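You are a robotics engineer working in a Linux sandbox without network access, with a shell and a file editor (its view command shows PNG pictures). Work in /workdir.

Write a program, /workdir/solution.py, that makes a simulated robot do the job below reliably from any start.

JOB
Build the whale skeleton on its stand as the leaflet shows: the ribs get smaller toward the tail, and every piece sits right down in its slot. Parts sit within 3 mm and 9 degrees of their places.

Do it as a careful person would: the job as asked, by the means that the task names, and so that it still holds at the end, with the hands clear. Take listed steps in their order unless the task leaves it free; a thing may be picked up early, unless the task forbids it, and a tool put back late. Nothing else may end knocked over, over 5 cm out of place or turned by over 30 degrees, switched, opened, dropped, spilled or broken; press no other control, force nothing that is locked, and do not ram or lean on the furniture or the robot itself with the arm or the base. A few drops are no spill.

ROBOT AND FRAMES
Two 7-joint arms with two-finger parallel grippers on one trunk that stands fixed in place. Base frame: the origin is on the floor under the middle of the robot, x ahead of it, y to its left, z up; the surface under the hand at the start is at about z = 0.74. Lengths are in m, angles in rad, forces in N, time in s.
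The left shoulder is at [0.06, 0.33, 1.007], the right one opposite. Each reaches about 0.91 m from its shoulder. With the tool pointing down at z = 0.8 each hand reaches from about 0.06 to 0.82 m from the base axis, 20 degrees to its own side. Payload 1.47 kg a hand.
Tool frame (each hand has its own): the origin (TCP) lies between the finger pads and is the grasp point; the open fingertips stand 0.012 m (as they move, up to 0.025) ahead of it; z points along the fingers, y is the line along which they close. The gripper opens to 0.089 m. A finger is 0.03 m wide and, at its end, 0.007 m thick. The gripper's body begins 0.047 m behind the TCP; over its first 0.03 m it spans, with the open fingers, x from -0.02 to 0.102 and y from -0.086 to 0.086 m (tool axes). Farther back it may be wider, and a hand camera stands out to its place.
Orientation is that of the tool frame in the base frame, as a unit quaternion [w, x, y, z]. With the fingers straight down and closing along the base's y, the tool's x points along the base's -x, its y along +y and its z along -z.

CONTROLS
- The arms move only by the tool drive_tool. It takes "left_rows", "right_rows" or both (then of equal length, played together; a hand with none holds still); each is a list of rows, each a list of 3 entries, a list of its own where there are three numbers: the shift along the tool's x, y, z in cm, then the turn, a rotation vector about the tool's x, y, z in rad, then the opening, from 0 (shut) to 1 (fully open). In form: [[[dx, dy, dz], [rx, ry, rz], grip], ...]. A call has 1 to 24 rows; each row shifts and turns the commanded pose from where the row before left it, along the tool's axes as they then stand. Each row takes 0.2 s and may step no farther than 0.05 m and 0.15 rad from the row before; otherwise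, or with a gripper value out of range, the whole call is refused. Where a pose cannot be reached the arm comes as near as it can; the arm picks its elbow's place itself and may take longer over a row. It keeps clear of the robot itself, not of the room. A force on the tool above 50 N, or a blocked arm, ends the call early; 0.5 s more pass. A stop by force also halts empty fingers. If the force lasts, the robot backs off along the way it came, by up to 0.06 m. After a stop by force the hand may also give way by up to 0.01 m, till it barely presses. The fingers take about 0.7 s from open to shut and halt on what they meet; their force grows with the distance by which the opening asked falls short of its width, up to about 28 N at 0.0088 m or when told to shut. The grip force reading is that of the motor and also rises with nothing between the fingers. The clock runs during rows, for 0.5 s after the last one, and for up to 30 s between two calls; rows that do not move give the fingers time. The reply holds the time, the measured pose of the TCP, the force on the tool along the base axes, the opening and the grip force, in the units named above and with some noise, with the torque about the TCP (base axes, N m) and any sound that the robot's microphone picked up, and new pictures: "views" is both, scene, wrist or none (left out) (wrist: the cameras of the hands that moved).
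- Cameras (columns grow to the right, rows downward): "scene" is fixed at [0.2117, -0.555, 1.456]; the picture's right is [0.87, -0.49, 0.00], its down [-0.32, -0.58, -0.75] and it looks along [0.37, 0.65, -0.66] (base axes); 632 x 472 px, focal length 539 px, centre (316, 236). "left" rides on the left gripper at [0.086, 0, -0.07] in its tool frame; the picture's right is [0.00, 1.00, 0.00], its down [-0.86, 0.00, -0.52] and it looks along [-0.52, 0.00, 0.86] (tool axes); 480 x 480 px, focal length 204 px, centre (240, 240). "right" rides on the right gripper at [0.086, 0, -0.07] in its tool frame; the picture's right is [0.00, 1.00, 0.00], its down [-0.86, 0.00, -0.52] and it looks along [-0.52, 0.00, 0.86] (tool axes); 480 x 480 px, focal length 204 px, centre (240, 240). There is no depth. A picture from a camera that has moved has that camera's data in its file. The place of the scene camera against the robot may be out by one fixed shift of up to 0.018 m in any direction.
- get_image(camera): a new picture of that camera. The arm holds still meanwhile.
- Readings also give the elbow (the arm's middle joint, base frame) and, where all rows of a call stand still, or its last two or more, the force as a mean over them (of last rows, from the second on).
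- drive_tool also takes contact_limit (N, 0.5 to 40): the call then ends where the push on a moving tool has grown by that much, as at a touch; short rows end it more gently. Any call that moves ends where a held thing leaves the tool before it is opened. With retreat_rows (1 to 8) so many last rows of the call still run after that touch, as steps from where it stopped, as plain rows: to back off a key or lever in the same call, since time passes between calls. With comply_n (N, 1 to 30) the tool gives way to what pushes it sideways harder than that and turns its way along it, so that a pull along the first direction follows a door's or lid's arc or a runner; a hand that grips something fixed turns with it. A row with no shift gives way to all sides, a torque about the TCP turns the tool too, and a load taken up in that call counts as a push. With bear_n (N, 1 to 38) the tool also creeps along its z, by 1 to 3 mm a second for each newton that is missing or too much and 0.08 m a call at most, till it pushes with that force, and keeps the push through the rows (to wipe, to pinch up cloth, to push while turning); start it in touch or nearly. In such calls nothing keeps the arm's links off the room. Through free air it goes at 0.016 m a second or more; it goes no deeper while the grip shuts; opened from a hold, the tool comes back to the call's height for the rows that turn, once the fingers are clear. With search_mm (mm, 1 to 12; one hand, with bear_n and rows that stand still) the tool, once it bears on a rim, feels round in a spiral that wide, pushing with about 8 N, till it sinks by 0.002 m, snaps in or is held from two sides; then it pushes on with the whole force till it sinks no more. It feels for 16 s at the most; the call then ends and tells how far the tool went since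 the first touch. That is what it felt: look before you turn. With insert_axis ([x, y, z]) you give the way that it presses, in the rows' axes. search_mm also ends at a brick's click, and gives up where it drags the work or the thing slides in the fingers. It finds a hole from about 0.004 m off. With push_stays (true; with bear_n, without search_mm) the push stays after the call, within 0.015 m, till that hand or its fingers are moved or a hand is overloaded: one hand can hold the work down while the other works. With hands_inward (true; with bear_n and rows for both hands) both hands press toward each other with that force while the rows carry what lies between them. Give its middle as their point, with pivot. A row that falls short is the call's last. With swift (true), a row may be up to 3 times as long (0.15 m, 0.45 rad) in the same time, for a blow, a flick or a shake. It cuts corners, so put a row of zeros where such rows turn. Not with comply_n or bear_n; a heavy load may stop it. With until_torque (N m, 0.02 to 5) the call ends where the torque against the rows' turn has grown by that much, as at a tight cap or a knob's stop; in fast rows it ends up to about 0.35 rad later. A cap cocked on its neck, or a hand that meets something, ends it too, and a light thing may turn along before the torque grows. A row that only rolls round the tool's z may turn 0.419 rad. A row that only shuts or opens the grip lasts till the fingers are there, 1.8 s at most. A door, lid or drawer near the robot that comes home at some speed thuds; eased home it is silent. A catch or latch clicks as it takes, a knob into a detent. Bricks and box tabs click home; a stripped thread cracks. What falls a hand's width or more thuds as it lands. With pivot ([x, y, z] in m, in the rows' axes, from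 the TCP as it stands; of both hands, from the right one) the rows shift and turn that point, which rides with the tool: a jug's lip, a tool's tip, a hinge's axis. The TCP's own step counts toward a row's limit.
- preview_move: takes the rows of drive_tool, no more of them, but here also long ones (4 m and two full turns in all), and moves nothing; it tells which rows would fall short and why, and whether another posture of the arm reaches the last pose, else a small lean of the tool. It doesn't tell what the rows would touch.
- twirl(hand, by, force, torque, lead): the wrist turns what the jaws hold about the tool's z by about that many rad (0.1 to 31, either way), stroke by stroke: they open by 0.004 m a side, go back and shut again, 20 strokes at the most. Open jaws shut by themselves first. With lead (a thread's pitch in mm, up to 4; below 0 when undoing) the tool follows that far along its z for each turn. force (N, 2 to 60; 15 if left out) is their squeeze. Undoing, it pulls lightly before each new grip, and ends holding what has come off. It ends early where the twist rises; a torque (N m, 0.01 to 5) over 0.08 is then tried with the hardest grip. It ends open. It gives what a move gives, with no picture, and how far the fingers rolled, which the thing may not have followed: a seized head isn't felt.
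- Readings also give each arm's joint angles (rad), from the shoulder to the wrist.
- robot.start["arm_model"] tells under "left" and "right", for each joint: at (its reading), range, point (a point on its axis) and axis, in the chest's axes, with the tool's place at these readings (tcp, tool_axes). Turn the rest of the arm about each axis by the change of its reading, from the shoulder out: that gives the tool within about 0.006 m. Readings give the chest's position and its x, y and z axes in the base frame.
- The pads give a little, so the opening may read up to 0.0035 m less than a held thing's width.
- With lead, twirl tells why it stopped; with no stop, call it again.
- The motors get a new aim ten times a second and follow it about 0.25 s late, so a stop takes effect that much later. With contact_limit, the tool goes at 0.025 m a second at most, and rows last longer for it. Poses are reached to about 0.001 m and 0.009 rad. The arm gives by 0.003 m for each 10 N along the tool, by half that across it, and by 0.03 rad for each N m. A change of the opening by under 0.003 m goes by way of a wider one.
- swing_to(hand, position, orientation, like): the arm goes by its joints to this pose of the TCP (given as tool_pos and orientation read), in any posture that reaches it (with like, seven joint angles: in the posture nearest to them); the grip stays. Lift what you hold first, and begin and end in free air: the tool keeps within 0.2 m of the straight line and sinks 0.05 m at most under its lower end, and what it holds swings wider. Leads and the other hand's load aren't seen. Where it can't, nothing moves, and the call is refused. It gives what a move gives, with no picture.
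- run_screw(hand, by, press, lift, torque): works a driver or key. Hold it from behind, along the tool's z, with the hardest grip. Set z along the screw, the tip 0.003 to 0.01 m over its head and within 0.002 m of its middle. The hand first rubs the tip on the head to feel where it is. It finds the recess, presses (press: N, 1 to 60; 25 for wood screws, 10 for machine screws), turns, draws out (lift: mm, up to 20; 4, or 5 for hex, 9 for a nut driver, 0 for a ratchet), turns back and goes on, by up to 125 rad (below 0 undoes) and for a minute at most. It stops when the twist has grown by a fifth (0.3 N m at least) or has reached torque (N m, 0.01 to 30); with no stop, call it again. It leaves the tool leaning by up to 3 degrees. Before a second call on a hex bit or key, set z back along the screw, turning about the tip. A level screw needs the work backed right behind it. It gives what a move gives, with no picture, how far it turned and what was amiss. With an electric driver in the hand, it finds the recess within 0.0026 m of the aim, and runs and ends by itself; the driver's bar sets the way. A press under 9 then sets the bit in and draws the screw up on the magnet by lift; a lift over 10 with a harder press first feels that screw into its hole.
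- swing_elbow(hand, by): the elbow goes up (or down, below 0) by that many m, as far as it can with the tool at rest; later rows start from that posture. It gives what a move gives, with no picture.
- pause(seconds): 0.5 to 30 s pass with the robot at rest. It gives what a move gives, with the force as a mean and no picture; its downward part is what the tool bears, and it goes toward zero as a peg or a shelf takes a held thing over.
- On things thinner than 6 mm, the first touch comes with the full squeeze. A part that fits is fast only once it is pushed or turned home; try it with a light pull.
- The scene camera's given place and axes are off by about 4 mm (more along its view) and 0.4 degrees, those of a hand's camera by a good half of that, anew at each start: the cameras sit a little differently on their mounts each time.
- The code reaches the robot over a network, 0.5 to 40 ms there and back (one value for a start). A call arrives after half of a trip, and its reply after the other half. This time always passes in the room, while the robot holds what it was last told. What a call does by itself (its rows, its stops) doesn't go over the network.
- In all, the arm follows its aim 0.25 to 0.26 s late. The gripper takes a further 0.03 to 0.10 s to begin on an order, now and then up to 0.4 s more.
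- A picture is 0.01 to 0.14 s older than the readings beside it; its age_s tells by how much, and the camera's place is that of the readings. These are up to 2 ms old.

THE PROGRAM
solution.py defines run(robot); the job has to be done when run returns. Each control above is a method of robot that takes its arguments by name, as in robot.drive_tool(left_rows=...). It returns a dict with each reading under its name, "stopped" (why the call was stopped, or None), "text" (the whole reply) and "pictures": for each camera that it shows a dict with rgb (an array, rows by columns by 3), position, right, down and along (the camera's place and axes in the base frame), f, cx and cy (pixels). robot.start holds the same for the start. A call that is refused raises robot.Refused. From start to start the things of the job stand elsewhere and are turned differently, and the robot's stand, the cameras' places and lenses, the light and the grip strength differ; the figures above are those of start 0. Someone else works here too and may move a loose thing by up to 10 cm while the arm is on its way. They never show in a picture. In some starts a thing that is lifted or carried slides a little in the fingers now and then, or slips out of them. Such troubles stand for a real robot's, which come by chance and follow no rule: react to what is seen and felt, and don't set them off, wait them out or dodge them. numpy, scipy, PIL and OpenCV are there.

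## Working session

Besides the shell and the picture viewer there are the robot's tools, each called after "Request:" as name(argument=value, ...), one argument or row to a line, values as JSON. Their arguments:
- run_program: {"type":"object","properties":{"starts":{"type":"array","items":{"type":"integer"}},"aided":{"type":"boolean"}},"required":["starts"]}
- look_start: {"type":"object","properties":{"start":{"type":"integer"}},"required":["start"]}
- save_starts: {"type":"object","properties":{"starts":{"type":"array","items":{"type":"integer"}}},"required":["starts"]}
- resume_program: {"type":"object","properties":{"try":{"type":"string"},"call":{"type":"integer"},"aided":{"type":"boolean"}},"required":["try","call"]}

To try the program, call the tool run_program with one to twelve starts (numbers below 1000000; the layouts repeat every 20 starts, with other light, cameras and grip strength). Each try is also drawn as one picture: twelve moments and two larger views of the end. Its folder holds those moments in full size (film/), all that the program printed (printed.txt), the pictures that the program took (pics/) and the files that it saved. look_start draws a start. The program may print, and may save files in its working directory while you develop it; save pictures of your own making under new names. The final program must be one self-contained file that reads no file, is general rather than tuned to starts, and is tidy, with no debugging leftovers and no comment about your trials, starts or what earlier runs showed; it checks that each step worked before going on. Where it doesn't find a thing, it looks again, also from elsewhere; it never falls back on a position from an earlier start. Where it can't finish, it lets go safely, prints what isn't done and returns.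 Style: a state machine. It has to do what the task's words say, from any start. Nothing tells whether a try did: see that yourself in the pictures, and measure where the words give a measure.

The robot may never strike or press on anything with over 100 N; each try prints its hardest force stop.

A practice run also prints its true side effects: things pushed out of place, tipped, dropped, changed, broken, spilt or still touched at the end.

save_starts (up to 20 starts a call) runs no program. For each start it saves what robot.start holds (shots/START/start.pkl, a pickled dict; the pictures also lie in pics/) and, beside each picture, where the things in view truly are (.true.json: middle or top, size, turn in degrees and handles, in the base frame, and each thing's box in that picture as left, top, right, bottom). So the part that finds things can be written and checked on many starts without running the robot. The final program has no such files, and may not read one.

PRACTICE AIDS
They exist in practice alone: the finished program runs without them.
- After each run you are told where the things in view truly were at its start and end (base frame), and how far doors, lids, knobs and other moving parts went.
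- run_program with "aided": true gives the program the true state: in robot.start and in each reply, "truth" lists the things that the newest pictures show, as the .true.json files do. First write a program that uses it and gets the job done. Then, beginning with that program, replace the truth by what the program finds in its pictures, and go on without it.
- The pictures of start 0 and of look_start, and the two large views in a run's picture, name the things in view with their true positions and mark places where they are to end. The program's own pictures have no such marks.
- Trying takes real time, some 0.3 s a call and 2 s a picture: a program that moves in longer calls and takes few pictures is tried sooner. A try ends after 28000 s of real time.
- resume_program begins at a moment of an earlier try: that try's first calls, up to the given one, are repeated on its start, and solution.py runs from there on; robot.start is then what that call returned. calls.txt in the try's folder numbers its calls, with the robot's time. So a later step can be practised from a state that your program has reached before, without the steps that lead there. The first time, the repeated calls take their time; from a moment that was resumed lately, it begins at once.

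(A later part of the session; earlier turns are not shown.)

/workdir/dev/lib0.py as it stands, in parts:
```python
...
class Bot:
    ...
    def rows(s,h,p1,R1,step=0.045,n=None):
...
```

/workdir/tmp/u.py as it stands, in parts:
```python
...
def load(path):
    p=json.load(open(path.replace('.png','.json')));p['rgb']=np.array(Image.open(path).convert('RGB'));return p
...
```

Request:
run_program(
  starts=[3,7],
  aided=true,
)

```text
start 3: the program ran to its end; ended at 748 s after 446 calls; force stops 0; side effects: none; picture: runs/013_start3/film.png
truly, at the start (base frame, m): stand leg middle [0.69, 0.27, 0.807], turned -90.0 degrees; stand leg middle [0.69, 0.195, 0.807], turned -90.0 degrees; whale spine middle [0.75, 0.115, 0.771], turned -90.0 degrees; flipper piece middle [0.69, 0.02, 0.787], turned -90.0 degrees; large rib middle [0.49, 0.45, 0.797], turned -90.0 degrees; large rib middle [0.57, 0.36, 0.797], turned -90.0 degrees; large rib middle [0.65, 0.45, 0.797], turned -90.0 degrees; medium rib middle [0.57, 0.455, 0.789], turned -90.0 degrees; medium rib middle [0.65, 0.355, 0.789], turned -90.0 degrees; small rib middle [0.49, 0.355, 0.781], turned -90.0 degrees; small rib middle [0.73, 0.41, 0.781], turned -90.0 degrees; wide tail bone middle [0.48, 0.26, 0.772], turned -90.0 degrees; wide tail bone middle [0.48, 0.11, 0.772], turned -90.0 degrees; wide tail bone middle [0.48, 0.035, 0.772], turned -90.0 degrees; narrow tail bone middle [0.48, 0.185, 0.768], turned -90.0 degrees; narrow tail bone middle [0.48, -0.035, 0.768], turned -90.0 degrees
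truly, at the end (base frame, m): stand leg middle [0.589, 0.023, 0.817], turned -175.0 degrees; whale spine middle [0.584, 0.09, 0.861], turned -86.0 degrees; flipper piece middle [0.578, 0.175, 0.854], turned -175.0 degrees; large rib middle [0.579, 0.157, 0.851], turned -177.0 degrees; large rib middle [0.581, 0.139, 0.853], turned 3.0 degrees; large rib middle [0.582, 0.121, 0.855], turned -177.0 degrees; medium rib middle [0.583, 0.103, 0.863], turned -176.0 degrees; medium rib middle [0.584, 0.086, 0.864], turned 4.0 degrees; small rib middle [0.585, 0.068, 0.871], turned 4.0 degrees; small rib middle [0.587, 0.05, 0.871], turned 3.0 degrees; wide tail bone middle [0.588, 0.031, 0.88], turned 9.0 degrees; wide tail bone middle [0.589, 0.013, 0.878], turned -170.0 degrees; wide tail bone middle [0.591, -0.005, 0.875], turned -169.0 degrees; narrow tail bone middle [0.592, -0.022, 0.868], turned -176.0 degrees; narrow tail bone middle [0.593, -0.04, 0.864], turned 4.0 degrees; whale jaw middle [0.616, 0.265, 0.764], turned -93.0 degrees
-0.1 -0.4] q [ 19.  32.  18.  81. -10.  69. -53.]
   T engaged narrow tail bone [0.584, 0.002, 0.875] -180.0 1 [0.856, 0.894] tcp [584.4  -5.6 904.1]
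   insert done short by 0.7
   T seated narrow tail bone [0.585, 0.002, 0.87] -180.0 1 [0.851, 0.889] tcp [584.6  -5.4 899.8]
   T done narrow tail bone [0.585, 0.002, 0.868] -180.0 0 [0.849, 0.887] tcp [584.8  -5.7 953.9]
===== narrow tail bone in notch 13
   T hover narrow tail bone [0.48, -0.035, 0.768] -90.0 0 [0.749, 0.787] tcp [472.6 -34.7 848. ]
grip left done w 11.799999999999999 q [ 10.  33.  35. 108. -25.  47.  59.] err [ 0.9 -0.3 -0.6]
   T grip narrow tail bone [0.48, -0.035, 0.768] -90.0 0 [0.749, 0.787] tcp [472.9 -35.3 797.9]
   T above narrow tail bone [0.585, -0.017, 0.896] 0.0 0 [0.877, 0.916] tcp [585.2 -24.  926.4]
   err [ 0.2 -0.  -0.9] q [ 19.  36.  21.  75. -13.  71. 131.]
   T engaged narrow tail bone [0.586, -0.017, 0.871] 0.0 0 [0.852, 0.89] tcp [586.2 -24.3 900.8]
   insert done short by 1.2
   T seated narrow tail bone [0.586, -0.017, 0.867] 0.0 0 [0.848, 0.886] tcp [586.1 -24.4 896.5]
   T done narrow tail bone [0.585, 0.002, 0.868] -180.0 0 [0.849, 0.887] tcp [585.6 -24.3 949.6]
===== fluke
park done
no route top
no route hover
grip right done w 37.6 q [  10.   21.    6.  123.   -4.   36. -156.] err [-0.2 -0.2 -0.7]
   err [ 0.1 -0.1 -0.3] q [  18.   31.   11.   87.   -6.   62. -144.]
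   T engaged whale spine [0.585, 0.115, 0.863] -90.0 1 [0.836, 0.889] tcp [605.9 -56.2 880.7]
   err [-0.2  0.1  5.5]
   insert done short by 5.5
   T seated whale spine [0.585, 0.115, 0.863] -90.0 1 [0.836, 0.889] tcp [605.9 -56.2 880.7]
===== jaw
no route top
grip right done w 56.2 q [  -1.   54.    6.   71.   31.   58. -105.] err [ 0.3  0.2 -0.6]
   err [0.1 0.1 0.3] q [ 39.  56.   7.  51.  20.  54. -57.]
   T engaged whale spine [0.585, 0.115, 0.862] -90.0 1 [0.837, 0.886] tcp [585.7 247.  895.9]
   err [ 0.7  0.3 22.2]
   insert done short by 22.2
   T seated whale spine [0.585, 0.115, 0.862] -90.0 1 [0.837, 0.886] tcp [585.7 247.  895.9]
===== skull
no route top
no route hover
grip right done w 54.0 q [  -3.   36.    6.  103.   37.   47. -115.] err [ 1.  -0.1  1.4]
   err [ 1.1 -0.3  2.7] q [ 36.  53.  11.  58.  18.  51. -58.]
   T engaged whale spine [0.584, 0.09, 0.863] -86.0 1 [0.835, 0.89] tcp [586.2 231.1 894.9]
   err [ 1.2  0.5 11.1]
   insert done short by 11.1
   T seated whale spine [0.584, 0.09, 0.863] -86.0 1 [0.835, 0.89] tcp [586.2 231.1 894.9]
calls 447 real 1406.2034940719604

start 7: the program ran to its end; ended at 807 s after 470 calls; force stops 2, the hardest at 58 N; side effects: none; picture: runs/013_start7/film.png
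truly, at the start (base frame, m): stand leg middle [0.49, 0.07, 0.807], turned -90.0 degrees; stand leg middle [0.49, -0.005, 0.807], turned -90.0 degrees; whale spine middle [0.55, -0.085, 0.771], turned -90.0 degrees; flipper piece middle [0.49, -0.18, 0.787], turned -90.0 degrees; large rib middle [0.29, 0.25, 0.797], turned -90.0 degrees; large rib middle [0.37, 0.16, 0.797], turned -90.0 degrees; large rib middle [0.45, 0.25, 0.797], turned -90.0 degrees; medium rib middle [0.37, 0.255, 0.789], turned -90.0 degrees; medium rib middle [0.45, 0.155, 0.789], turned -90.0 degrees; small rib middle [0.29, 0.155, 0.781], turned -90.0 degrees; small rib middle [0.53, 0.21, 0.781], turned -90.0 degrees; wide tail bone middle [0.28, 0.06, 0.772], turned -90.0 degrees; wide tail bone middle [0.28, -0.09, 0.772], turned -90.0 degrees; wide tail bone middle [0.28, -0.165, 0.772], turned -90.0 degrees; narrow tail bone middle [0.28, -0.015, 0.768], turned -90.0 degrees; narrow tail bone middle [0.28, -0.235, 0.768], turned -90.0 degrees
truly, at the end (base frame, m): stand leg middle [0.385, -0.027, 0.817], turned -180.0 degrees; stand leg middle [0.385, -0.153, 0.817], turned -180.0 degrees; whale spine middle [0.385, -0.085, 0.861], turned -90.0 degrees; flipper piece middle [0.385, 0.0, 0.854], turned 0.0 degrees; large rib middle [0.385, -0.018, 0.851], turned -180.0 degrees; large rib middle [0.37, 0.16, 0.797], turned -90.0 degrees; large rib middle [0.407, 0.098, 0.78], turned 69.0 degrees; medium rib middle [0.37, 0.255, 0.789], turned -90.0 degrees; medium rib middle [0.385, -0.09, 0.864], turned -180.0 degrees; small rib middle [0.385, -0.108, 0.871], turned -180.0 degrees; small rib middle [0.386, -0.126, 0.87], turned 0.0 degrees; wide tail bone middle [0.303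, -0.121, 0.756], turned -120.0 degrees; wide tail bone middle [0.386, -0.162, 0.878], turned -180.0 degrees; wide tail bone middle [0.386, -0.18, 0.875], turned -179.0 degrees; narrow tail bone middle [0.386, -0.198, 0.868], turned 180.0 degrees; narrow tail bone middle [0.386, -0.216, 0.864], turned 0.0 degrees
5, -0.2, 0.875] 180.0 1 [0.855, 0.894] tcp [ 384.9 -206.5  906. ]
   T engaged whale spine [0.385, -0.085, 0.866] -90.0 4 [0.83, 0.903] tcp [ 384.9 -206.5  906. ]
   insert done short by 1.8
   T seated narrow tail bone [0.385, -0.2, 0.869] 180.0 1 [0.85, 0.889] tcp [ 384.9 -206.8  900.9]
   T seated whale spine [0.385, -0.085, 0.874] -90.0 10 [0.817, 0.93] tcp [ 384.9 -206.8  900.9]
   T done narrow tail bone [0.385, -0.198, 0.868] -180.0 0 [0.849, 0.887] tcp [ 384.5 -205.7  954.8]
===== narrow tail bone in notch 13
park done
top blocked
   T hover narrow tail bone [0.28, -0.235, 0.768] -90.0 0 [0.749, 0.787] tcp [ 275.5 -233.   845. ]
grip left done w 12.1 q [-87. -41. 150.  94.  25.  52.  54.] err [ 2.8  3.1 -2.5]
   T grip narrow tail bone [0.28, -0.232, 0.768] -90.0 1 [0.749, 0.787] tcp [ 274.8 -231.9  796. ]
   T above narrow tail bone [0.388, -0.217, 0.898] 0.0 1 [0.879, 0.917] tcp [ 387.9 -222.   925.7]
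   err [ 2.9  2.  -1.6] q [-92. -45. 133.  71.  32.  77. 133.]
   T engaged narrow tail bone [0.388, -0.216, 0.872] 0.0 1 [0.853, 0.891] tcp [ 388.4 -221.6  899.8]
   T engaged whale spine [0.385, -0.086, 0.869] -89.0 6 [0.826, 0.911] tcp [ 388.4 -221.6  899.8]
   insert done short by -0.1
   T seated narrow tail bone [0.388, -0.216, 0.868] 0.0 3 [0.848, 0.887] tcp [ 388.3 -221.7  895.2]
   T seated whale spine [0.384, -0.086, 0.874] -89.0 10 [0.817, 0.93] tcp [ 388.3 -221.7  895.2]
   T done narrow tail bone [0.385, -0.198, 0.868] 180.0 0 [0.849, 0.887] tcp [ 388.  -220.8  949.2]
===== fluke
park blocked
grip right done w 32.5 q [-39. -13.  28. 166.  14.  26. -18.] err [ 1.1 -2.2 -0.1]
LOST empty [ 337.2 -399.5  781.1]
[('large rib', [0.407, 0.098, 0.78], 126), ('wide tail bone', [0.303, -0.121, 0.756], 101)]
===== jaw
grip right done w 55.9 q [-38.  22.  29. 128. -18.  35. -85.] err [ 1.5  0.2 -0.4]
   err [0.7 0.6 1. ] q [ -8.  21.  63. 115. -22.  57. -25.]
   err [ 0.8  0.4 21.2]
   insert done short by 3.3
   T seated whale spine [0.386, -0.085, 0.866] -90.0 4 [0.829, 0.902] tcp [384.7  52.4 872.6]
===== skull
grip right done w 53.900000000000006 q [-36.   6.  23. 148.  -5.  27. -99.] err [ 0.9 -0.7 -0.4]
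   err [-3.2 -0.8 -1.2] q [-66. -21. 110. 118.  24.  57. -59.]
   T engaged whale spine [0.385, -0.085, 0.863] -90.0 1 [0.835, 0.89] tcp [383.5  39.8 891.1]
   err [-1.5 -0.2  9.4]
   insert done short by 9.4
   T seated whale spine [0.385, -0.085, 0.863] -90.0 1 [0.835, 0.89] tcp [383.5  39.8 891.1]
park done
calls 471 real 1388.200744152069
```

```bash
cd /workdir; ls runs/013_start7 | head; grep -v "^   T \(hover\|grip\|done\|seated\)" runs/013_start7/printed.txt | cut -c1-170 | head -120
```

```text
calls.txt
film
film.png
log.pkl
pics
printed.txt
solution.py
M (400, -50)
park done
park done
===== front leg
grip left done w 4.8 q [-19.  23.  54. 118. -24.  51. 138.] err [-1.3 -0.8  0. ]
   T above stand leg [0.384, -0.028, 0.837] -180.0 0 [0.779, 0.895] tcp [382.6 -27.5 888.4]
   err [-2.4 -0.5  0.3] q [-23.  28.  78. 120. -33.  58.  72.]
   searched
   insert touch short by -0.2
===== rear leg
grip left done w 5.3 q [ -3.  29.  47. 107. -26.  55. 145.] err [0.3 0.  1.2]
   T above stand leg [0.386, -0.154, 0.836] -180.0 0 [0.778, 0.894] tcp [ 385.5 -154.3  888.9]
   err [ 0.5 -1.3  0.8] q [ 10.  42.  61.  94. -40.  68.  81.]
   insert touch short by 1.2
===== spine
park done
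grip right done w 5.2 q [ 154.  -50. -118.  106.  -52.   59.  -31.] err [ 0.5 -1.3  0.9]
   T above whale spine [0.386, -0.083, 0.889] -90.0 0 [0.866, 0.911] tcp [385.6 -83.7 910.3]
   err [0.6 0.3 0.2] q [118. -32. -74. 133. -36.  62. -25.]
   T engaged whale spine [0.386, -0.084, 0.867] -90.0 0 [0.845, 0.89] tcp [385.4 -85.1 888.6]
   insert done short by 2.6
===== large rib in notch 2
park done
grip left done w 12.200000000000001 q [-107.   65.  122.  167.  -54.   73.   61.] err [1.3 1.2 0.6]
   T above large rib [0.385, -0.016, 0.883] -180.0 0 [0.835, 0.931] tcp [385.6  -9.9 936.2]
   err [ 0.6  0.1 -0.6] q [-32.  45.  96. 116. -47.  76.  -9.]
   T engaged large rib [0.386, -0.016, 0.865] -180.0 0 [0.817, 0.913] tcp [386.3  -9.9 918.5]
   T engaged whale spine [0.385, -0.083, 0.862] -90.0 3 [0.838, 0.886] tcp [386.3  -9.9 918.5]
   insert touch short by 13.7
===== large rib in notch 3
park done
top blocked
hover blocked
grip right blocked w 0.4 q [175. -50. -93.  87. -50.  89. -85.] err [ 31.3 -48.6 146.1]
LOST empty [409.3 111.4 996.6]
   T lost large rib [0.385, -0.018, 0.851] -180.0 0 [0.803, 0.899] tcp [409.3 111.4 996.6]
[]
===== large rib in notch 4
park blocked
grip left done w 12.200000000000001 q [-81.  44.  97. 139. -52.  61.  51.] err [ 1.8  0.3 -0.4]
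carry blocked
   T above large rib [0.445, 0.192, 0.936] -109.0 3 [0.886, 0.986] tcp [440.4 196.1 989. ]
   err [ 55.4 242.1  48.8] q [-78.  46. 114. 124. -39.  81.  33.]
   T engaged large rib [0.444, 0.192, 0.937] -109.0 3 [0.887, 0.986] tcp [440.3 196.  989.2]
   insert blocked short by 81.0
===== medium rib in notch 5
park refused blocked
top blocked
hover blocked
grip right blocked w 0.1 q [171. -49. -86.  91. -51.  88. -98.] err [  22.9 -144.1  193.1]
LOST empty [ 400.9  110.9 1027.6]
   T lost medium rib [0.45, 0.155, 0.789] -90.0 0 [0.749, 0.829] tcp [ 400.9  110.9 1027.6]
look seek blocked [ 2.9 -0.8 -1.5  1.6 -0.8  1.5 -1.5]
look seek blocked [ 3.1 -0.7 -1.7  1.6 -0.7  1.5 -0.6]
look seek blocked [ 3.1 -0.7 -1.6  1.5 -0.7  1.5 -0.6]
look seek blocked [ 3.1 -0.7 -1.6  1.5 -0.7  1.5 -0.6]
look seek blocked [ 3.1 -0.7 -1.6  1.5 -0.7  1.5 -0.6]
[('large rib', [0.407, 0.098, 0.78], 126)]
===== medium rib in notch 6
top blocked
grip left done w 12.0 q [-57.  30.  84. 135. -41.  50.  55.] err [ 1.5 -1.3 -0.9]
   T above medium rib [0.384, -0.089, 0.897] 180.0 1 [0.856, 0.937] tcp [384.1 -82.6 940.6]
   err [-0.9 -0.6 -0.7] q [-14.  42.  84. 104. -44.  75.  -9.]
   T engaged medium rib [0.385, -0.09, 0.87] 180.0 1 [0.83, 0.911] tcp [385.1 -83.3 914.1]
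   insert done short by 2.0
===== small rib in notch 7
park done
grip right done w 12.0 q [  36.   28.   31.  110.  -19.   47. -103.] err [0.1 0.  1.1]
   T above small rib [0.385, -0.109, 0.903] -180.0 0 [0.871, 0.936] tcp [ 385.1 -116.5  942. ]
   err [ 0.1 -0.5  0.9] q [  5. -15.  27. 136.   8.  59. -63.]
   T engaged small rib [0.385, -0.108, 0.877] -180.0 0 [0.845, 0.909] tcp [ 385.1 -116.2  915.3]
   insert done short by 2.3
===== small rib in notch 8
park done
grip left done w 12.0 q [-54.  45.  75. 122. -53.  58.  50.] err [ 0.4 -2.1 -0.9]
   T above small rib [0.385, -0.129, 0.905] 0.0 0 [0.873, 0.937] tcp [ 384.4 -136.5  940.5]
   err [-0.6 -2.5  0.3] q [ 10.  32.  57.  94. -28.  70. 163.]
   T engaged small rib [0.385, -0.128, 0.88] 0.0 0 [0.848, 0.913] tcp [ 384.9 -136.1  915.7]
   insert touch short by 7.6
===== flipper piece in notch 1
no route top
grip left done w 11.9 q [  15.   73.   76.   63.  -69.   85. -105.] err [-2.  -2.8  0.6]
   T above flipper piece [0.386, -0.002, 0.886] 0.0 1 [0.848, 0.924] tcp [385.6   4.8 933.9]
   err [ 0.6 -3.2 -0.3] q [-36.  46.  98. 119. -48.  75. -10.]
   T engaged flipper piece [0.385, -0.001, 0.86] 0.0 1 [0.822, 0.898] tcp [384.6   6.3 907.9]
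   insert done short by 2.3
===== wide tail bone in notch 9
park done
grip right done w 12.1 q [  32.   14.   28.  132.  -11.   36. -112.] err [-2.9  1.2 -0. ]
   T above wide tail bone [0.383, -0.148, 0.912] -180.0 0 [0.889, 0.935] tcp [ 382.5 -152.4  938.5]
   err [-2.5 -0.4 -0.3] q [  5. -19.  22. 140.   8.  59. -69.]
   T engaged wide tail bone [0.385, -0.147, 0.904] -180.0 0 [0.881, 0.927] tcp [ 385.  -151.7  930.4]
   T engaged whale spine [0.385, -0.084, 0.861] -90.0 2 [0.839, 0.884] tcp [ 385.  -151.7  930.4]
   insert touch short by 23.6
===== wide tail bone in notch 10
no route top
grip right done w 12.0 q [  29.   -7.   18.  157.    5.   30. -137.] err [-0.9 -1.1  0.6]
   T above wide tail bone [0.383, -0.163, 0.91] 180.0 1 [0.887, 0.934] tcp [ 382.9 -170.2  937.2]
   err [-2.1 -0.2  0.4] q [  3. -21.  22. 141.   9.  59. -72.]
   T engaged wide tail bone [0.386, -0.163, 0.887] 180.0 1 [0.864, 0.91] tcp [ 385.6 -170.1  913.8]
   T engaged whale spine [0.385, -0.084, 0.866] -90.0 4 [0.831, 0.9] tcp [ 385.6 -170.1  913.8]
   insert touch short by 9.0
===== wide tail bone in notch 11
grip right done w 11.799999999999999 q [  27.  -17.   10.  166.    6.   30. -149.] err [1.  0.  0.5]
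   T above wide tail bone [0.385, -0.18, 0.907] -180.0 1 [0.883, 0.93] tcp [ 385.5 -188.7  933.4]
   T above whale spine [0.385, -0.085, 0.866] -90.0 4 [0.831, 0.9] tcp [ 385.5 -188.7  933.4]
   err [ 0.5 -0.7 -0.8] q [ -3. -22.  24. 143.  11.  58. -76.]
   T engaged wide tail bone [0.385, -0.179, 0.882] -180.0 0 [0.859, 0.905] tcp [ 385.3 -187.9  908.7]
   T engaged whale spine [0.385, -0.084, 0.866] -90.0 4 [0.831, 0.9] tcp [ 385.3 -187.9  908.7]
   insert done short by 2.6
===== narrow tail bone in notch 12
no route top
grip right done w 12.0 q [  23.    3.   31.  146.   -3.   31. -124.] err [-1.5 -0.2  1.2]
   T above narrow tail bone [0.385, -0.199, 0.899] 180.0 1 [0.88, 0.918] tcp [ 385.2 -206.   930.5]
   T above whale spine [0.385, -0.085, 0.866] -90.0 4 [0.831, 0.9] tcp [ 385.2 -206.   930.5]
   err [ 0.2  0.  -0.6] q [ -5. -23.  25. 144.  11.  58. -79.]
   T engaged narrow tail bone [0.385, -0.2, 0.875] 180.0 1 [0.855, 0.894] tcp [ 384.9 -206.5  906. ]
   T engaged whale spine [0.385, -0.085, 0.866] -90.0 4 [0.83, 0.903] tcp [ 384.9 -206.5  906. ]
   insert done short by 1.8
===== narrow tail bone in notch 13
```

View /workdir/runs/013_start7/film.png

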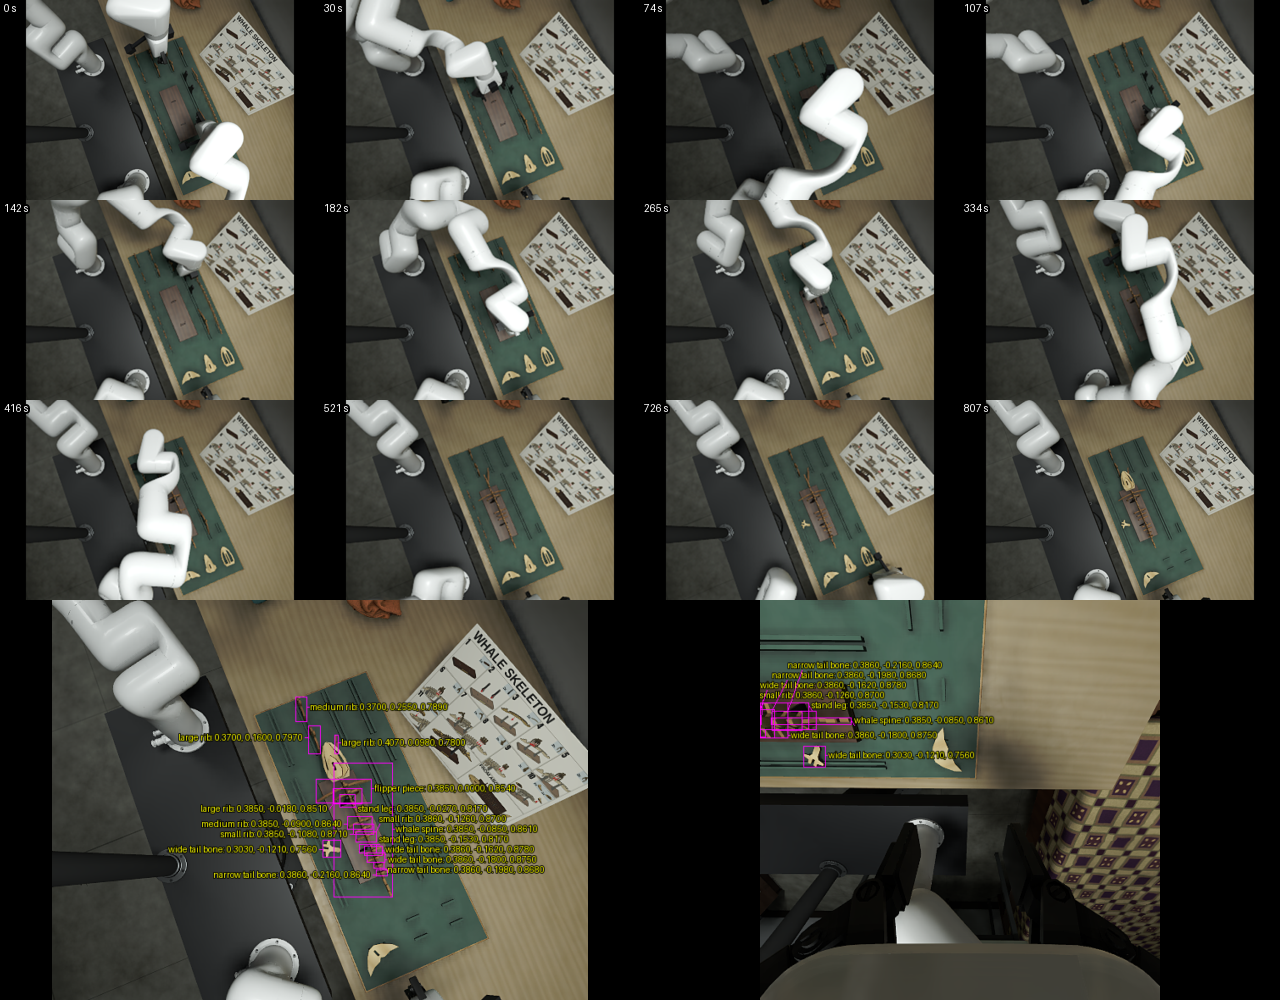

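```bash
cd /workdir; python -c "
import pickle,numpy as np
for s in (3,7):
    log,notes=pickle.load(open(f'runs/013_start{s}/log.pkl','rb'))
    dt=np.diff([l[3] for l in log]);names=[l[0] for l in log[1:]]
    ts=[];t=0
    for l in log:
        if isinstance(l[2],dict) and 't' in l[2]: t=l[2]['t']
        ts.append(t)
    ds=np.diff(ts)
    for n in set(names):
        k=np.array([m==n for m in names]);print(s,n,k.sum(),'real',dt[k].sum().round(),'median',np.median(dt[k]).round(2),'sim',ds[k].sum().round())
    k=np.array([m=='drive_tool' for m in names]);rows=np.array([len(list(l[1].values())[0]) if l[0]=='drive_tool' else 0 for l in log[1:]])
    print(np.linalg.lstsq(np.c_[np.ones(k.sum()),rows[k]],dt[k],rcond=None)[0])
    print([(n[:2],r,round(a,1),round(b,1)) for n,r,a,b in list(zip(names,rows.tolist(),ds.tolist(),dt.tolist()))[150:200]])
"; grep -v "^   T \(hover\|grip\|done\|seated\)" runs/013_start3/printed.txt | cut -c1-150 | head -75
```

```text
3 get_image 149 real 158.0 median 0.99 sim 0.0
3 swing_to 7 real 27.0 median 2.5 sim 24.0
3 drive_tool 290 real 1221.0 median 2.77 sim 723.0
[1.57942653 0.30568743]
[('ge', 0, 0.0, 1.0), ('dr', 3, 1.2, 3.3), ('ge', 0, 0.0, 1.1), ('dr', 1, 1.0, 2.2), ('dr', 8, 2.1, 2.4), ('dr', 4, 1.3, 1.4), ('ge', 0, 0.0, 1.0), ('dr', 21, 6.6, 10.2), ('ge', 0, 0.0, 1.5), ('dr', 7, 1.9, 2.7), ('ge', 0, 0.0, 1.0), ('dr', 3, 1.2, 1.5), ('dr', 8, 2.1, 3.5), ('dr', 1, 1.0, 1.9), ('ge', 0, 0.0, 0.9), ('dr', 5, 1.5, 3.2), ('dr', 24, 5.6, 11.3), ('dr', 2, 1.0, 1.9), ('dr', 3, 1.1, 2.3), ('ge', 0, 0.0, 1.5), ('dr', 14, 3.3, 8.5), ('ge', 0, 0.0, 0.9), ('dr', 3, 1.2, 3.4), ('ge', 0, 0.0, 1.0), ('dr', 1, 1.2, 3.4), ('dr', 8, 2.1, 3.1), ('dr', 4, 1.3, 2.3), ('ge', 0, 0.0, 1.0), ('dr', 21, 6.7, 11.7), ('ge', 0, 0.0, 1.0), ('dr', 7, 2.0, 3.2), ('ge',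 0, 0.0, 1.4), ('dr', 3, 1.1, 1.9), ('dr', 8, 2.1, 3.2), ('dr', 1, 1.0, 2.0), ('ge', 0, 0.0, 1.0), ('dr', 5, 1.5, 3.5), ('dr', 24, 5.6, 12.9), ('dr', 3, 1.2, 2.3), ('dr', 3, 1.1, 2.2), ('ge', 0, 0.0, 1.0), ('dr', 14, 3.4, 9.1), ('ge', 0, 0.0, 1.4), ('dr', 3, 1.1, 3.3), ('ge', 0, 0.0, 1.0), ('dr', 1, 1.0, 1.8), ('dr', 8, 2.1, 2.4), ('dr', 4, 1.3, 1.6), ('ge', 0, 0.0, 1.0), ('dr', 17, 6.2, 8.7)]
7 get_image 160 real 206.0 median 1.01 sim 0.0
7 swing_to 6 real 26.0 median 2.69 sim 19.0
7 drive_tool 304 real 1157.0 median 2.66 sim 788.0
[1.52663515 0.2312318 ]
[('ge', 0, 0.0, 0.9), ('dr', 1, 1.3, 1.5), ('dr', 2, 0.7, 0.7), ('dr', 11, 2.8, 3.3), ('ge', 0, 0.0, 1.1), ('dr', 21, 4.9, 5.5), ('ge', 0, 0.0, 1.4), ('dr', 16, 3.9, 3.9), ('ge', 0, 0.0, 1.0), ('dr', 24, 5.5, 5.9), ('dr', 5, 1.5, 2.1), ('ge', 0, 0.0, 1.2), ('dr', 24, 5.5, 6.6), ('dr', 18, 4.1, 5.3), ('ge', 0, 0.0, 0.9), ('dr', 24, 2.8, 4.5), ('dr', 16, 4.0, 4.6), ('ge', 0, 0.0, 1.0), ('dr', 7, 2.0, 2.5), ('ge', 0, 0.0, 1.0), ('dr', 3, 1.2, 1.2), ('dr', 8, 2.1, 2.6), ('dr', 1, 1.0, 1.4), ('ge', 0, 0.0, 1.3), ('dr', 5, 1.6, 3.1), ('dr', 24, 2.7, 6.3), ('ge', 0, 0.0, 1.5), ('dr', 24, 5.3, 8.5), ('ge', 0, 0.0, 1.0), ('ge', 0, 0.0, 1.1), ('dr', 1, 1.4, 3.8), ('dr', 8, 2.1, 4.2), ('dr', 4, 0.8, 1.4), ('ge', 0, 0.0, 1.1), ('sw', 0, 0.0, 6.1), ('dr', 18, 2.4, 1.4), ('dr', 12, 1.4, 2.4), ('ge', 0, 0.0, 1.5), ('dr', 14, 1.1, 1.5), ('ge', 0, 0.0, 1.1), ('dr', 20, 0.7, 1.2), ('dr', 24, 0.8, 1.6), ('dr', 1, 1.1, 1.4), ('ge', 0, 0.0, 1.2), ('ge', 0, 0.0, 0.9), ('dr', 1, 1.3, 1.8), ('dr', 2, 0.7, 1.0), ('dr', 11, 1.7, 2.4), ('ge', 0, 0.0, 1.0), ('dr', 24, 2.9, 5.9)]
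M (600, 150)
park done
===== front leg
grip left done w 5.1000000000000005 q [ 7. 38. -2. 82.  2. 60. 94.] err [-0.2 -0.5  0.3]
   T above stand leg [0.586, 0.173, 0.837] -180.0 0 [0.779, 0.895] tcp [585.4 173.1 888.8]
   err [0.4 0.1 0.7] q [  4.  20.  14. 105.  -6.  56.  21.]
   searched
   insert touch short by 0.2
===== rear leg
grip left done w 5.1000000000000005 q [ 14.  40.  -2.  78.   1.  62. 101.] err [ 0.1  0.6 -0.1]
   T above stand leg [0.584, 0.047, 0.836] 180.0 0 [0.778, 0.894] tcp [584.5  47.2 887.6]
   err [-0.5  0.2 -0.5] q [ 13.  30.  18.  92. -10.  60.  34.]
   searched
   insert touch short by -0.4
===== spine
grip left done w 5.3 q [ -0.  67.  29.  50. -13.  63. -73.] err [ 0.1 -0.2  0.2]
   T above whale spine [0.586, 0.116, 0.889] -90.0 0 [0.866, 0.911] tcp [585.5 118.3 905.5]
   err [ 0.5 -0.1 -0.6] q [-20.  24.  42. 106.  -3.  51. -70.]
   T engaged whale spine [0.586, 0.114, 0.867] -90.0 0 [0.845, 0.89] tcp [586.1 117.5 884.2]
   insert done short by 2.2
===== large rib in notch 2
grip left done w 11.799999999999999 q [ -4.   7. -11. 129.   2.  44. 164.] err [ 0.7 -0.3  0.9]
   T above large rib [0.585, 0.183, 0.883] -180.0 0 [0.835, 0.932] tcp [585.3 173.7 937.8]
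   err [ 0.3 -0.3  1. ] q [  8.  16.   9. 101.  -3.  63. 109.]
   T engaged large rib [0.585, 0.183, 0.857] -180.0 0 [0.809, 0.905] tcp [585.  173.8 911.1]
   insert done short by 2.5
===== large rib in notch 3
grip left done w 12.0 q [ -5.  15.   2. 118.  -1.  47.  -3.] err [ 0.4 -0.4  0.4]
   T above large rib [0.585, 0.163, 0.885] 0.0 0 [0.837, 0.934] tcp [585.3 155.1 939. ]
   err [ 0.3 -0.9  0.2] q [ 14.  17.   5.  99.  -2.  63. 109.]
   T engaged large rib [0.585, 0.163, 0.859] 0.0 0 [0.811, 0.907] tcp [585.3 155.4 912.8]
   insert done short by 2.8
===== large rib in notch 4
grip left done w 11.9 q [  0.  35. -15.  89.   9.  57. 163.] err [ 1.  -0.3  0.8]
   T above large rib [0.585, 0.146, 0.886] -180.0 0 [0.838, 0.934] tcp [585.5 136.6 940.4]
   err [ 0.5 -1.4  0.2] q [ 18.  18.   3.  98.  -1.  64. 111.]
   T engaged large rib [0.585, 0.147, 0.86] -180.0 0 [0.812, 0.908] tcp [585.  137.7 914.2]
   insert done short by 2.4
===== medium rib in notch 5
grip left done w 12.0 q [  2.  22. -17. 112.   8.  47. 160.] err [ 0.8 -0.1  1.1]
   T above medium rib [0.585, 0.129, 0.895] -180.0 0 [0.855, 0.935] tcp [584.8 119.5 941.2]
   err [-0.2 -0.5  0.1] q [ 20.  19.   2.  96.  -1.  65. 112.]
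   T engaged medium rib [0.585, 0.129, 0.869] -180.0 0 [0.829, 0.909] tcp [585.2 119.9 914.9]
   insert done short by 1.5
===== medium rib in notch 6
grip left done w 12.1 q [-5. 30.  3. 99. -2. 51. -1.] err [ 0.3 -0.3  0.6]
   T above medium rib [0.585, 0.109, 0.895] 0.0 1 [0.855, 0.936] tcp [585.2 101.7 941.2]
   err [ 0.2 -0.3 -0.1] q [ 22.  21.   2.  94.  -1.  65. 114.]
   T engaged medium rib [0.585, 0.109, 0.869] 0.0 0 [0.829, 0.91] tcp [584.9 101.4 914.9]
   insert done short by 1.8
===== small rib in notch 7
grip left done w 12.3 q [ 10.   6. -13. 138.   2.  37.  -5.] err [-0.4  0.3 -0.1]
   T above small rib [0.585, 0.092, 0.904] 0.0 0 [0.872, 0.936] tcp [584.5  83.8 941.1]
   err [-0.5 -0.2  0. ] q [ 25.  22.   0.  92.  -0.  66. 116.]
   T engaged small rib [0.584, 0.093, 0.878] 0.0 0 [0.846, 0.91] tcp [584.4  84.2 915. ]
   insert done short by 1.6
===== small rib in notch 8
grip left done w 11.799999999999999 q [-8. 48.  1. 71. -1. 61. -6.] err [-0.1  0.1  0.8]
   T above small rib [0.585, 0.074, 0.902] 0.0 0 [0.87, 0.934] tcp [585.4  65.7 940.2]
   err [ 0.4 -0.3 -0. ] q [ 30.  24.  -4.  89.   2.  67. 116.]
   T engaged small rib [0.586, 0.074, 0.877] 0.0 0 [0.845, 0.909] tcp [585.9  65.2 914.5]
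   insert done short by 2.0
===== flipper piece in notch 1
grip left done w 11.9 q [23. 56.  8. 54. -7. 70. 30.] err [ 0.4 -0.5  0.5]
   T above flipper piece [0.585, 0.199, 0.887] -180.0 0 [0.848, 0.925] tcp [585.1 206.8 934.4]
   err [ 0.1 -1.2  0.2] q [ -1.  15.  16. 104.  -5.  62. -73.]
   T engaged flipper piece [0.585, 0.2, 0.861] -180.0 0 [0.823, 0.9] tcp [585.2 207.5 908.5]
   insert done short by 2.0
===== wide tail bone in notch 9
grip left done w 12.0 q [ -6.   8.  15. 140.  -4.  33.  13.] err [-0.1 -0.4  0.1]
   T above wide tail bone [0.585, 0.056, 0.912] 0.0 1 [0.888, 0.935] tcp [585.1  47.5 937.9]
   err [ 0.1 -0.5 -0.9] q [  5.  29.  30.  87. -15.  68. 128.]
   T engaged wide tail bone [0.585, 0.056, 0.885] 0.0 1 [0.862, 0.909] tcp [585.4  47.3 911.8]
   insert done short by 1.6
===== wide tail bone in notch 10
```

```bash
cd /workdir; python -c "
import pickle,numpy as np
log,notes=pickle.load(open(f'runs/013_start7/log.pkl','rb'))
seen=set()
for i,l in enumerate(log):
    r=l[2]
    if isinstance(r,str): print(i,l[0],r);continue
    if l[0] in('drive_tool','swing_to'):
        x=[t for t in r['text'].split('\n') if not t.startswith(('left','right','t:','chest'))]
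        key=''.join(c for c in ' '.join(x) if not c.isdigit())[:150]
        if key not in seen: seen.add(key);print(i,l[0],r['stopped'],'|',' / '.join(x)[:420])
print(log[20][2]['text'])
for i,l in enumerate(log[:75]):
    r=l[2]
    if isinstance(r,dict) and 't' in r:
        h='left' if 'left' in str(l[1])[:30] else 'right';print(i,l[0][:5],h[0],r[h+'_tool_pos'],np.round(np.degrees(r[h+'_joint angles'])))
"
```

```text
1 swing_to None | 
68 drive_tool stopped in row 7 (left hand): the force on the tool changed by as much as was asked; the commanded pose now lies on the row's line, as far along as the tool got | stopped in row 7 (left hand): the force on the tool changed by as much as was asked; the commanded pose now lies on the row's line, as far along as the tool got
69 drive_tool stopped in row 2 (left hand): it sank and bears again, or is held from two sides; the commanded pose is now the measured one | the left tool went since the first touch: [0.0028, 0.0032, -0.0121] / stopped in row 2 (left hand): it sank and bears again, or is held from two sides; the commanded pose is now the measured one
181 drive_tool None | heard: thud
185 swing_to it found no way there; nothing moved
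198 drive_tool stopped in row 6 (right hand): the force on the tool passed its limit at 58 N (the readings are from after the stop) (hand on the other arm); the commanded pose is now the measured one | stops so far: 1, the hardest at 58 N / stopped in row 6 (right hand): the force on the tool passed its limit at 58 N (the readings are from after the stop) (hand on the other arm); the commanded pose is now the measured one
200 drive_tool stopped in row 12 (left hand): the force on the tool passed its limit at 52 N (the readings are from after the stop) (hand on the other arm); the commanded pose is now the measured one | stops so far: 2, the hardest at 58 N / stopped in row 12 (left hand): the force on the tool passed its limit at 52 N (the readings are from after the stop) (hand on the other arm); the commanded pose is now the measured one
202 drive_tool None | stops so far: 2, the hardest at 58 N
270 drive_tool stopped in row 3 (left hand): the force on the tool changed by as much as was asked; the commanded pose now lies on the row's line, as far along as the tool got | stops so far: 2, the hardest at 58 N / stopped in row 3 (left hand): the force on the tool changed by as much as was asked; the commanded pose now lies on the row's line, as far along as the tool got
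311 drive_tool stopped in row 7 (right hand): the force on the tool changed by as much as was asked; the commanded pose now lies on the row's line, as far along as the tool got | stops so far: 2, the hardest at 58 N / stopped in row 7 (right hand): the force on the tool changed by as much as was asked; the commanded pose now lies on the row's line, as far along as the tool got
t: 48.4
left_tool_pos: [0.4238, 0.0398, 0.9291]
left_orientation: [0.0, 1.0, 0.0, -0.002]
left_force: [0.7, 0.4, -0.2]
left_mean force: [0.03, -0.2, -0.05]
left_wrist_torque: [0.01, -0.01, -0.02]
left_gripper_width: 0.0888
left_gripper_force: 0.0
left_joint angles: [0.302, 0.03, 0.374, 2.122, -0.01, 0.995, 0.681]
left_elbow: [0.1104, 0.294, 1.2983]
right_tool_pos: [0.3299, -0.4405, 1.0602]
right_orientation: [-0.001, 1.0, 0.001, -0.001]
right_force: [0.1, 0.3, 0.3]
right_mean force: [-0.05, -0.12, -0.16]
right_wrist_torque: [0.02, 0.04, 0.02]
right_gripper_width: 0.0889
right_gripper_force: 0.1
right_joint angles: [-0.389, -0.642, 0.0, 2.339, 0.0, 1.447, -0.389]
right_elbow: [-0.0613, -0.2806, 1.2746]
left joints allow a turn about the tool's z of: [3.665, -2.269]
chest position: [-0.0, -0.0002, 1.007]
chest axes: [[1.0, 0.0, 0.0], [0.0, 1.0, 0.0], [0.0, 0.0, 1.0]]
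0 start r [0.4098, -0.2153, 1.0339] [  79.  -35.  -47.  126.  -26.   81. -138.]
1 swing l [0.3302, 0.4401, 1.0601] [-22. -37.   0. 134.   0.  83. -22.]
2 swing r [0.3296, -0.4406, 1.06] [-22. -37.   0. 134.   0.  83. -22.]
3 swing l [0.4003, 0.1198, 1.12] [ 30. -14.   2. 107.   1.  88. 121.]
5 drive l [0.3838, -0.0852, 0.9064] [ 39.  15.  14. 109.  -4.  57. 145.]
7 drive l [0.3684, -0.0898, 0.9053] [ 31.  14.  24. 111.  -7.  56.  59.]
9 drive l [0.3845, -0.0949, 0.9054] [ 21.  19.  35. 107. -12.  58. -29.]
11 drive l [0.3512, -0.0486, 0.9009] [ 19.  -6.  35. 144.  21.  17. -25.]
13 drive l [0.3814, -0.0048, 0.9337] [ -1. -14.  43. 140.  41.  35. 110.]
14 drive l [0.3828, -0.0032, 0.9332] [ -2. -14.  44. 140.  42.  36. 116.]
16 drive l [0.3788, 0.0211, 0.9342] [ 13. -10.  28. 135.  15.  46. -24.]
17 drive l [0.3748, 0.041, 0.929] [  22.   -6.   20.  130.    2.   56. -139.]
19 drive l [0.4182, 0.0404, 0.9292] [ 17.   1.  22. 122.  -0.  57.  18.]
20 drive l [0.4238, 0.0398, 0.9291] [ 17.   2.  21. 122.  -1.  57.  39.]
22 drive l [0.4236, 0.231, 0.9286] [  4. -15.  11. 139.   3.  56.  12.]
24 drive l [0.3738, 0.2505, 0.9279] [  28.  -27.  -13.  149.   -7.   58. -138.]
25 drive l [0.3726, 0.2518, 0.9296] [  29.  -28.  -14.  149.   -8.   58. -144.]
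27 drive l [0.3345, 0.4178, 1.06] [-14. -38.  -3. 135.  -2.  83. -36.]
28 drive l [0.3302, 0.4403, 1.0594] [-20. -37.  -2. 134.  -1.  83. -21.]
29 swing r [0.4005, -0.1194, 1.1197] [ 29. -14.   3. 107.   1.  88. 121.]
31 drive r [0.387, -0.089, 1.1196] [ 47. -13.  -9. 106.  -2.  87. -31.]
32 drive r [0.3834, -0.0856, 0.9086] [ 47.  -8. -10. 136.  -2.  52. -52.]
34 drive r [0.3693, -0.0907, 0.9056] [ 43. -10.  -5. 139.  -1.  52.  39.]
36 drive r [0.385, -0.095, 0.9064] [ 33.  -8.   3. 137.   1.  52. 126.]
38 drive r [0.3409, -0.0552, 0.902] [ 40.  -6.  16. 137. -27.  57. 118.]
40 drive r [0.3833, -0.177, 0.9336] [ 37. -31. -21. 155.  16.  41. 111.]
42 drive r [0.3797, -0.1677, 0.9339] [ 70. -35. -45. 148. -21.  52. -14.]
43 drive r [0.3767, -0.1606, 0.9298] [ 100.  -46.  -62.  140.  -42.   71. -117.]
45 drive r [0.4182, -0.161, 0.9289] [ 75. -17. -47. 135. -14.  57.  16.]
46 drive r [0.4235, -0.1595, 0.9294] [ 71. -14. -44. 134. -12.  57.  34.]
48 drive r [0.4239, -0.3504, 0.9287] [ 56. -31. -54. 140. -28.  62.  20.]
50 drive r [0.3759, -0.3287, 0.93] [ 20. -30. -18. 150. -11.  59. 167.]
51 drive r [0.3736, -0.328, 0.9299] [ 18. -30. -17. 150. -10.  59. 173.]
53 drive r [0.3346, -0.4267, 1.0599] [ 42. -53. -38. 132. -30.  94.  35.]
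54 drive r [0.3289, -0.4406, 1.0597] [ 46. -58. -40. 131. -34.  98.  17.]
55 drive l [0.4897, 0.0092, 1.0601] [-12.  20.  60.  87. -17.  83. 138.]
56 drive l [0.4866, 0.0109, 0.9212] [-13.  24.  56. 106. -22.  62. 142.]
58 drive l [0.4872, 0.071, 0.9076] [-24.  17.  60. 115. -18.  57. 134.]
60 drive l [0.4865, 0.0688, 0.8865] [-22.  20.  58. 117. -20.  54. 136.]
61 drive l [0.4882, 0.0691, 0.858] [-19.  23.  54. 118. -24.  51. 138.]
62 drive l [0.4887, 0.0692, 0.8581] [-19.  23.  54. 118. -24.  51. 138.]
64 drive l [0.4894, 0.0697, 0.8793] [-21.  20.  56. 117. -21.  54. 136.]
65 drive l [0.3828, -0.0276, 0.8949] [-24.  28.  79. 119. -32.  59.  72.]
66 drive l [0.3826, -0.0275, 0.8884] [-23.  28.  78. 120. -33.  58.  72.]
68 drive l [0.3837, -0.0278, 0.8799] [-22.  29.  76. 120. -34.  57.  72.]
69 drive l [0.3864, -0.0254, 0.8679] [-21.  29.  74. 122. -34.  54.  71.]
71 drive l [0.3862, -0.0255, 0.8679] [-21.  29.  74. 122. -34.  54.  71.]
72 drive l [0.3863, -0.0244, 0.8959] [-25.  26.  78. 120. -30.  57.  69.]
73 drive l [0.3868, -0.0258, 0.9209] [-28.  25.  82. 118. -28.  60.  67.]
```

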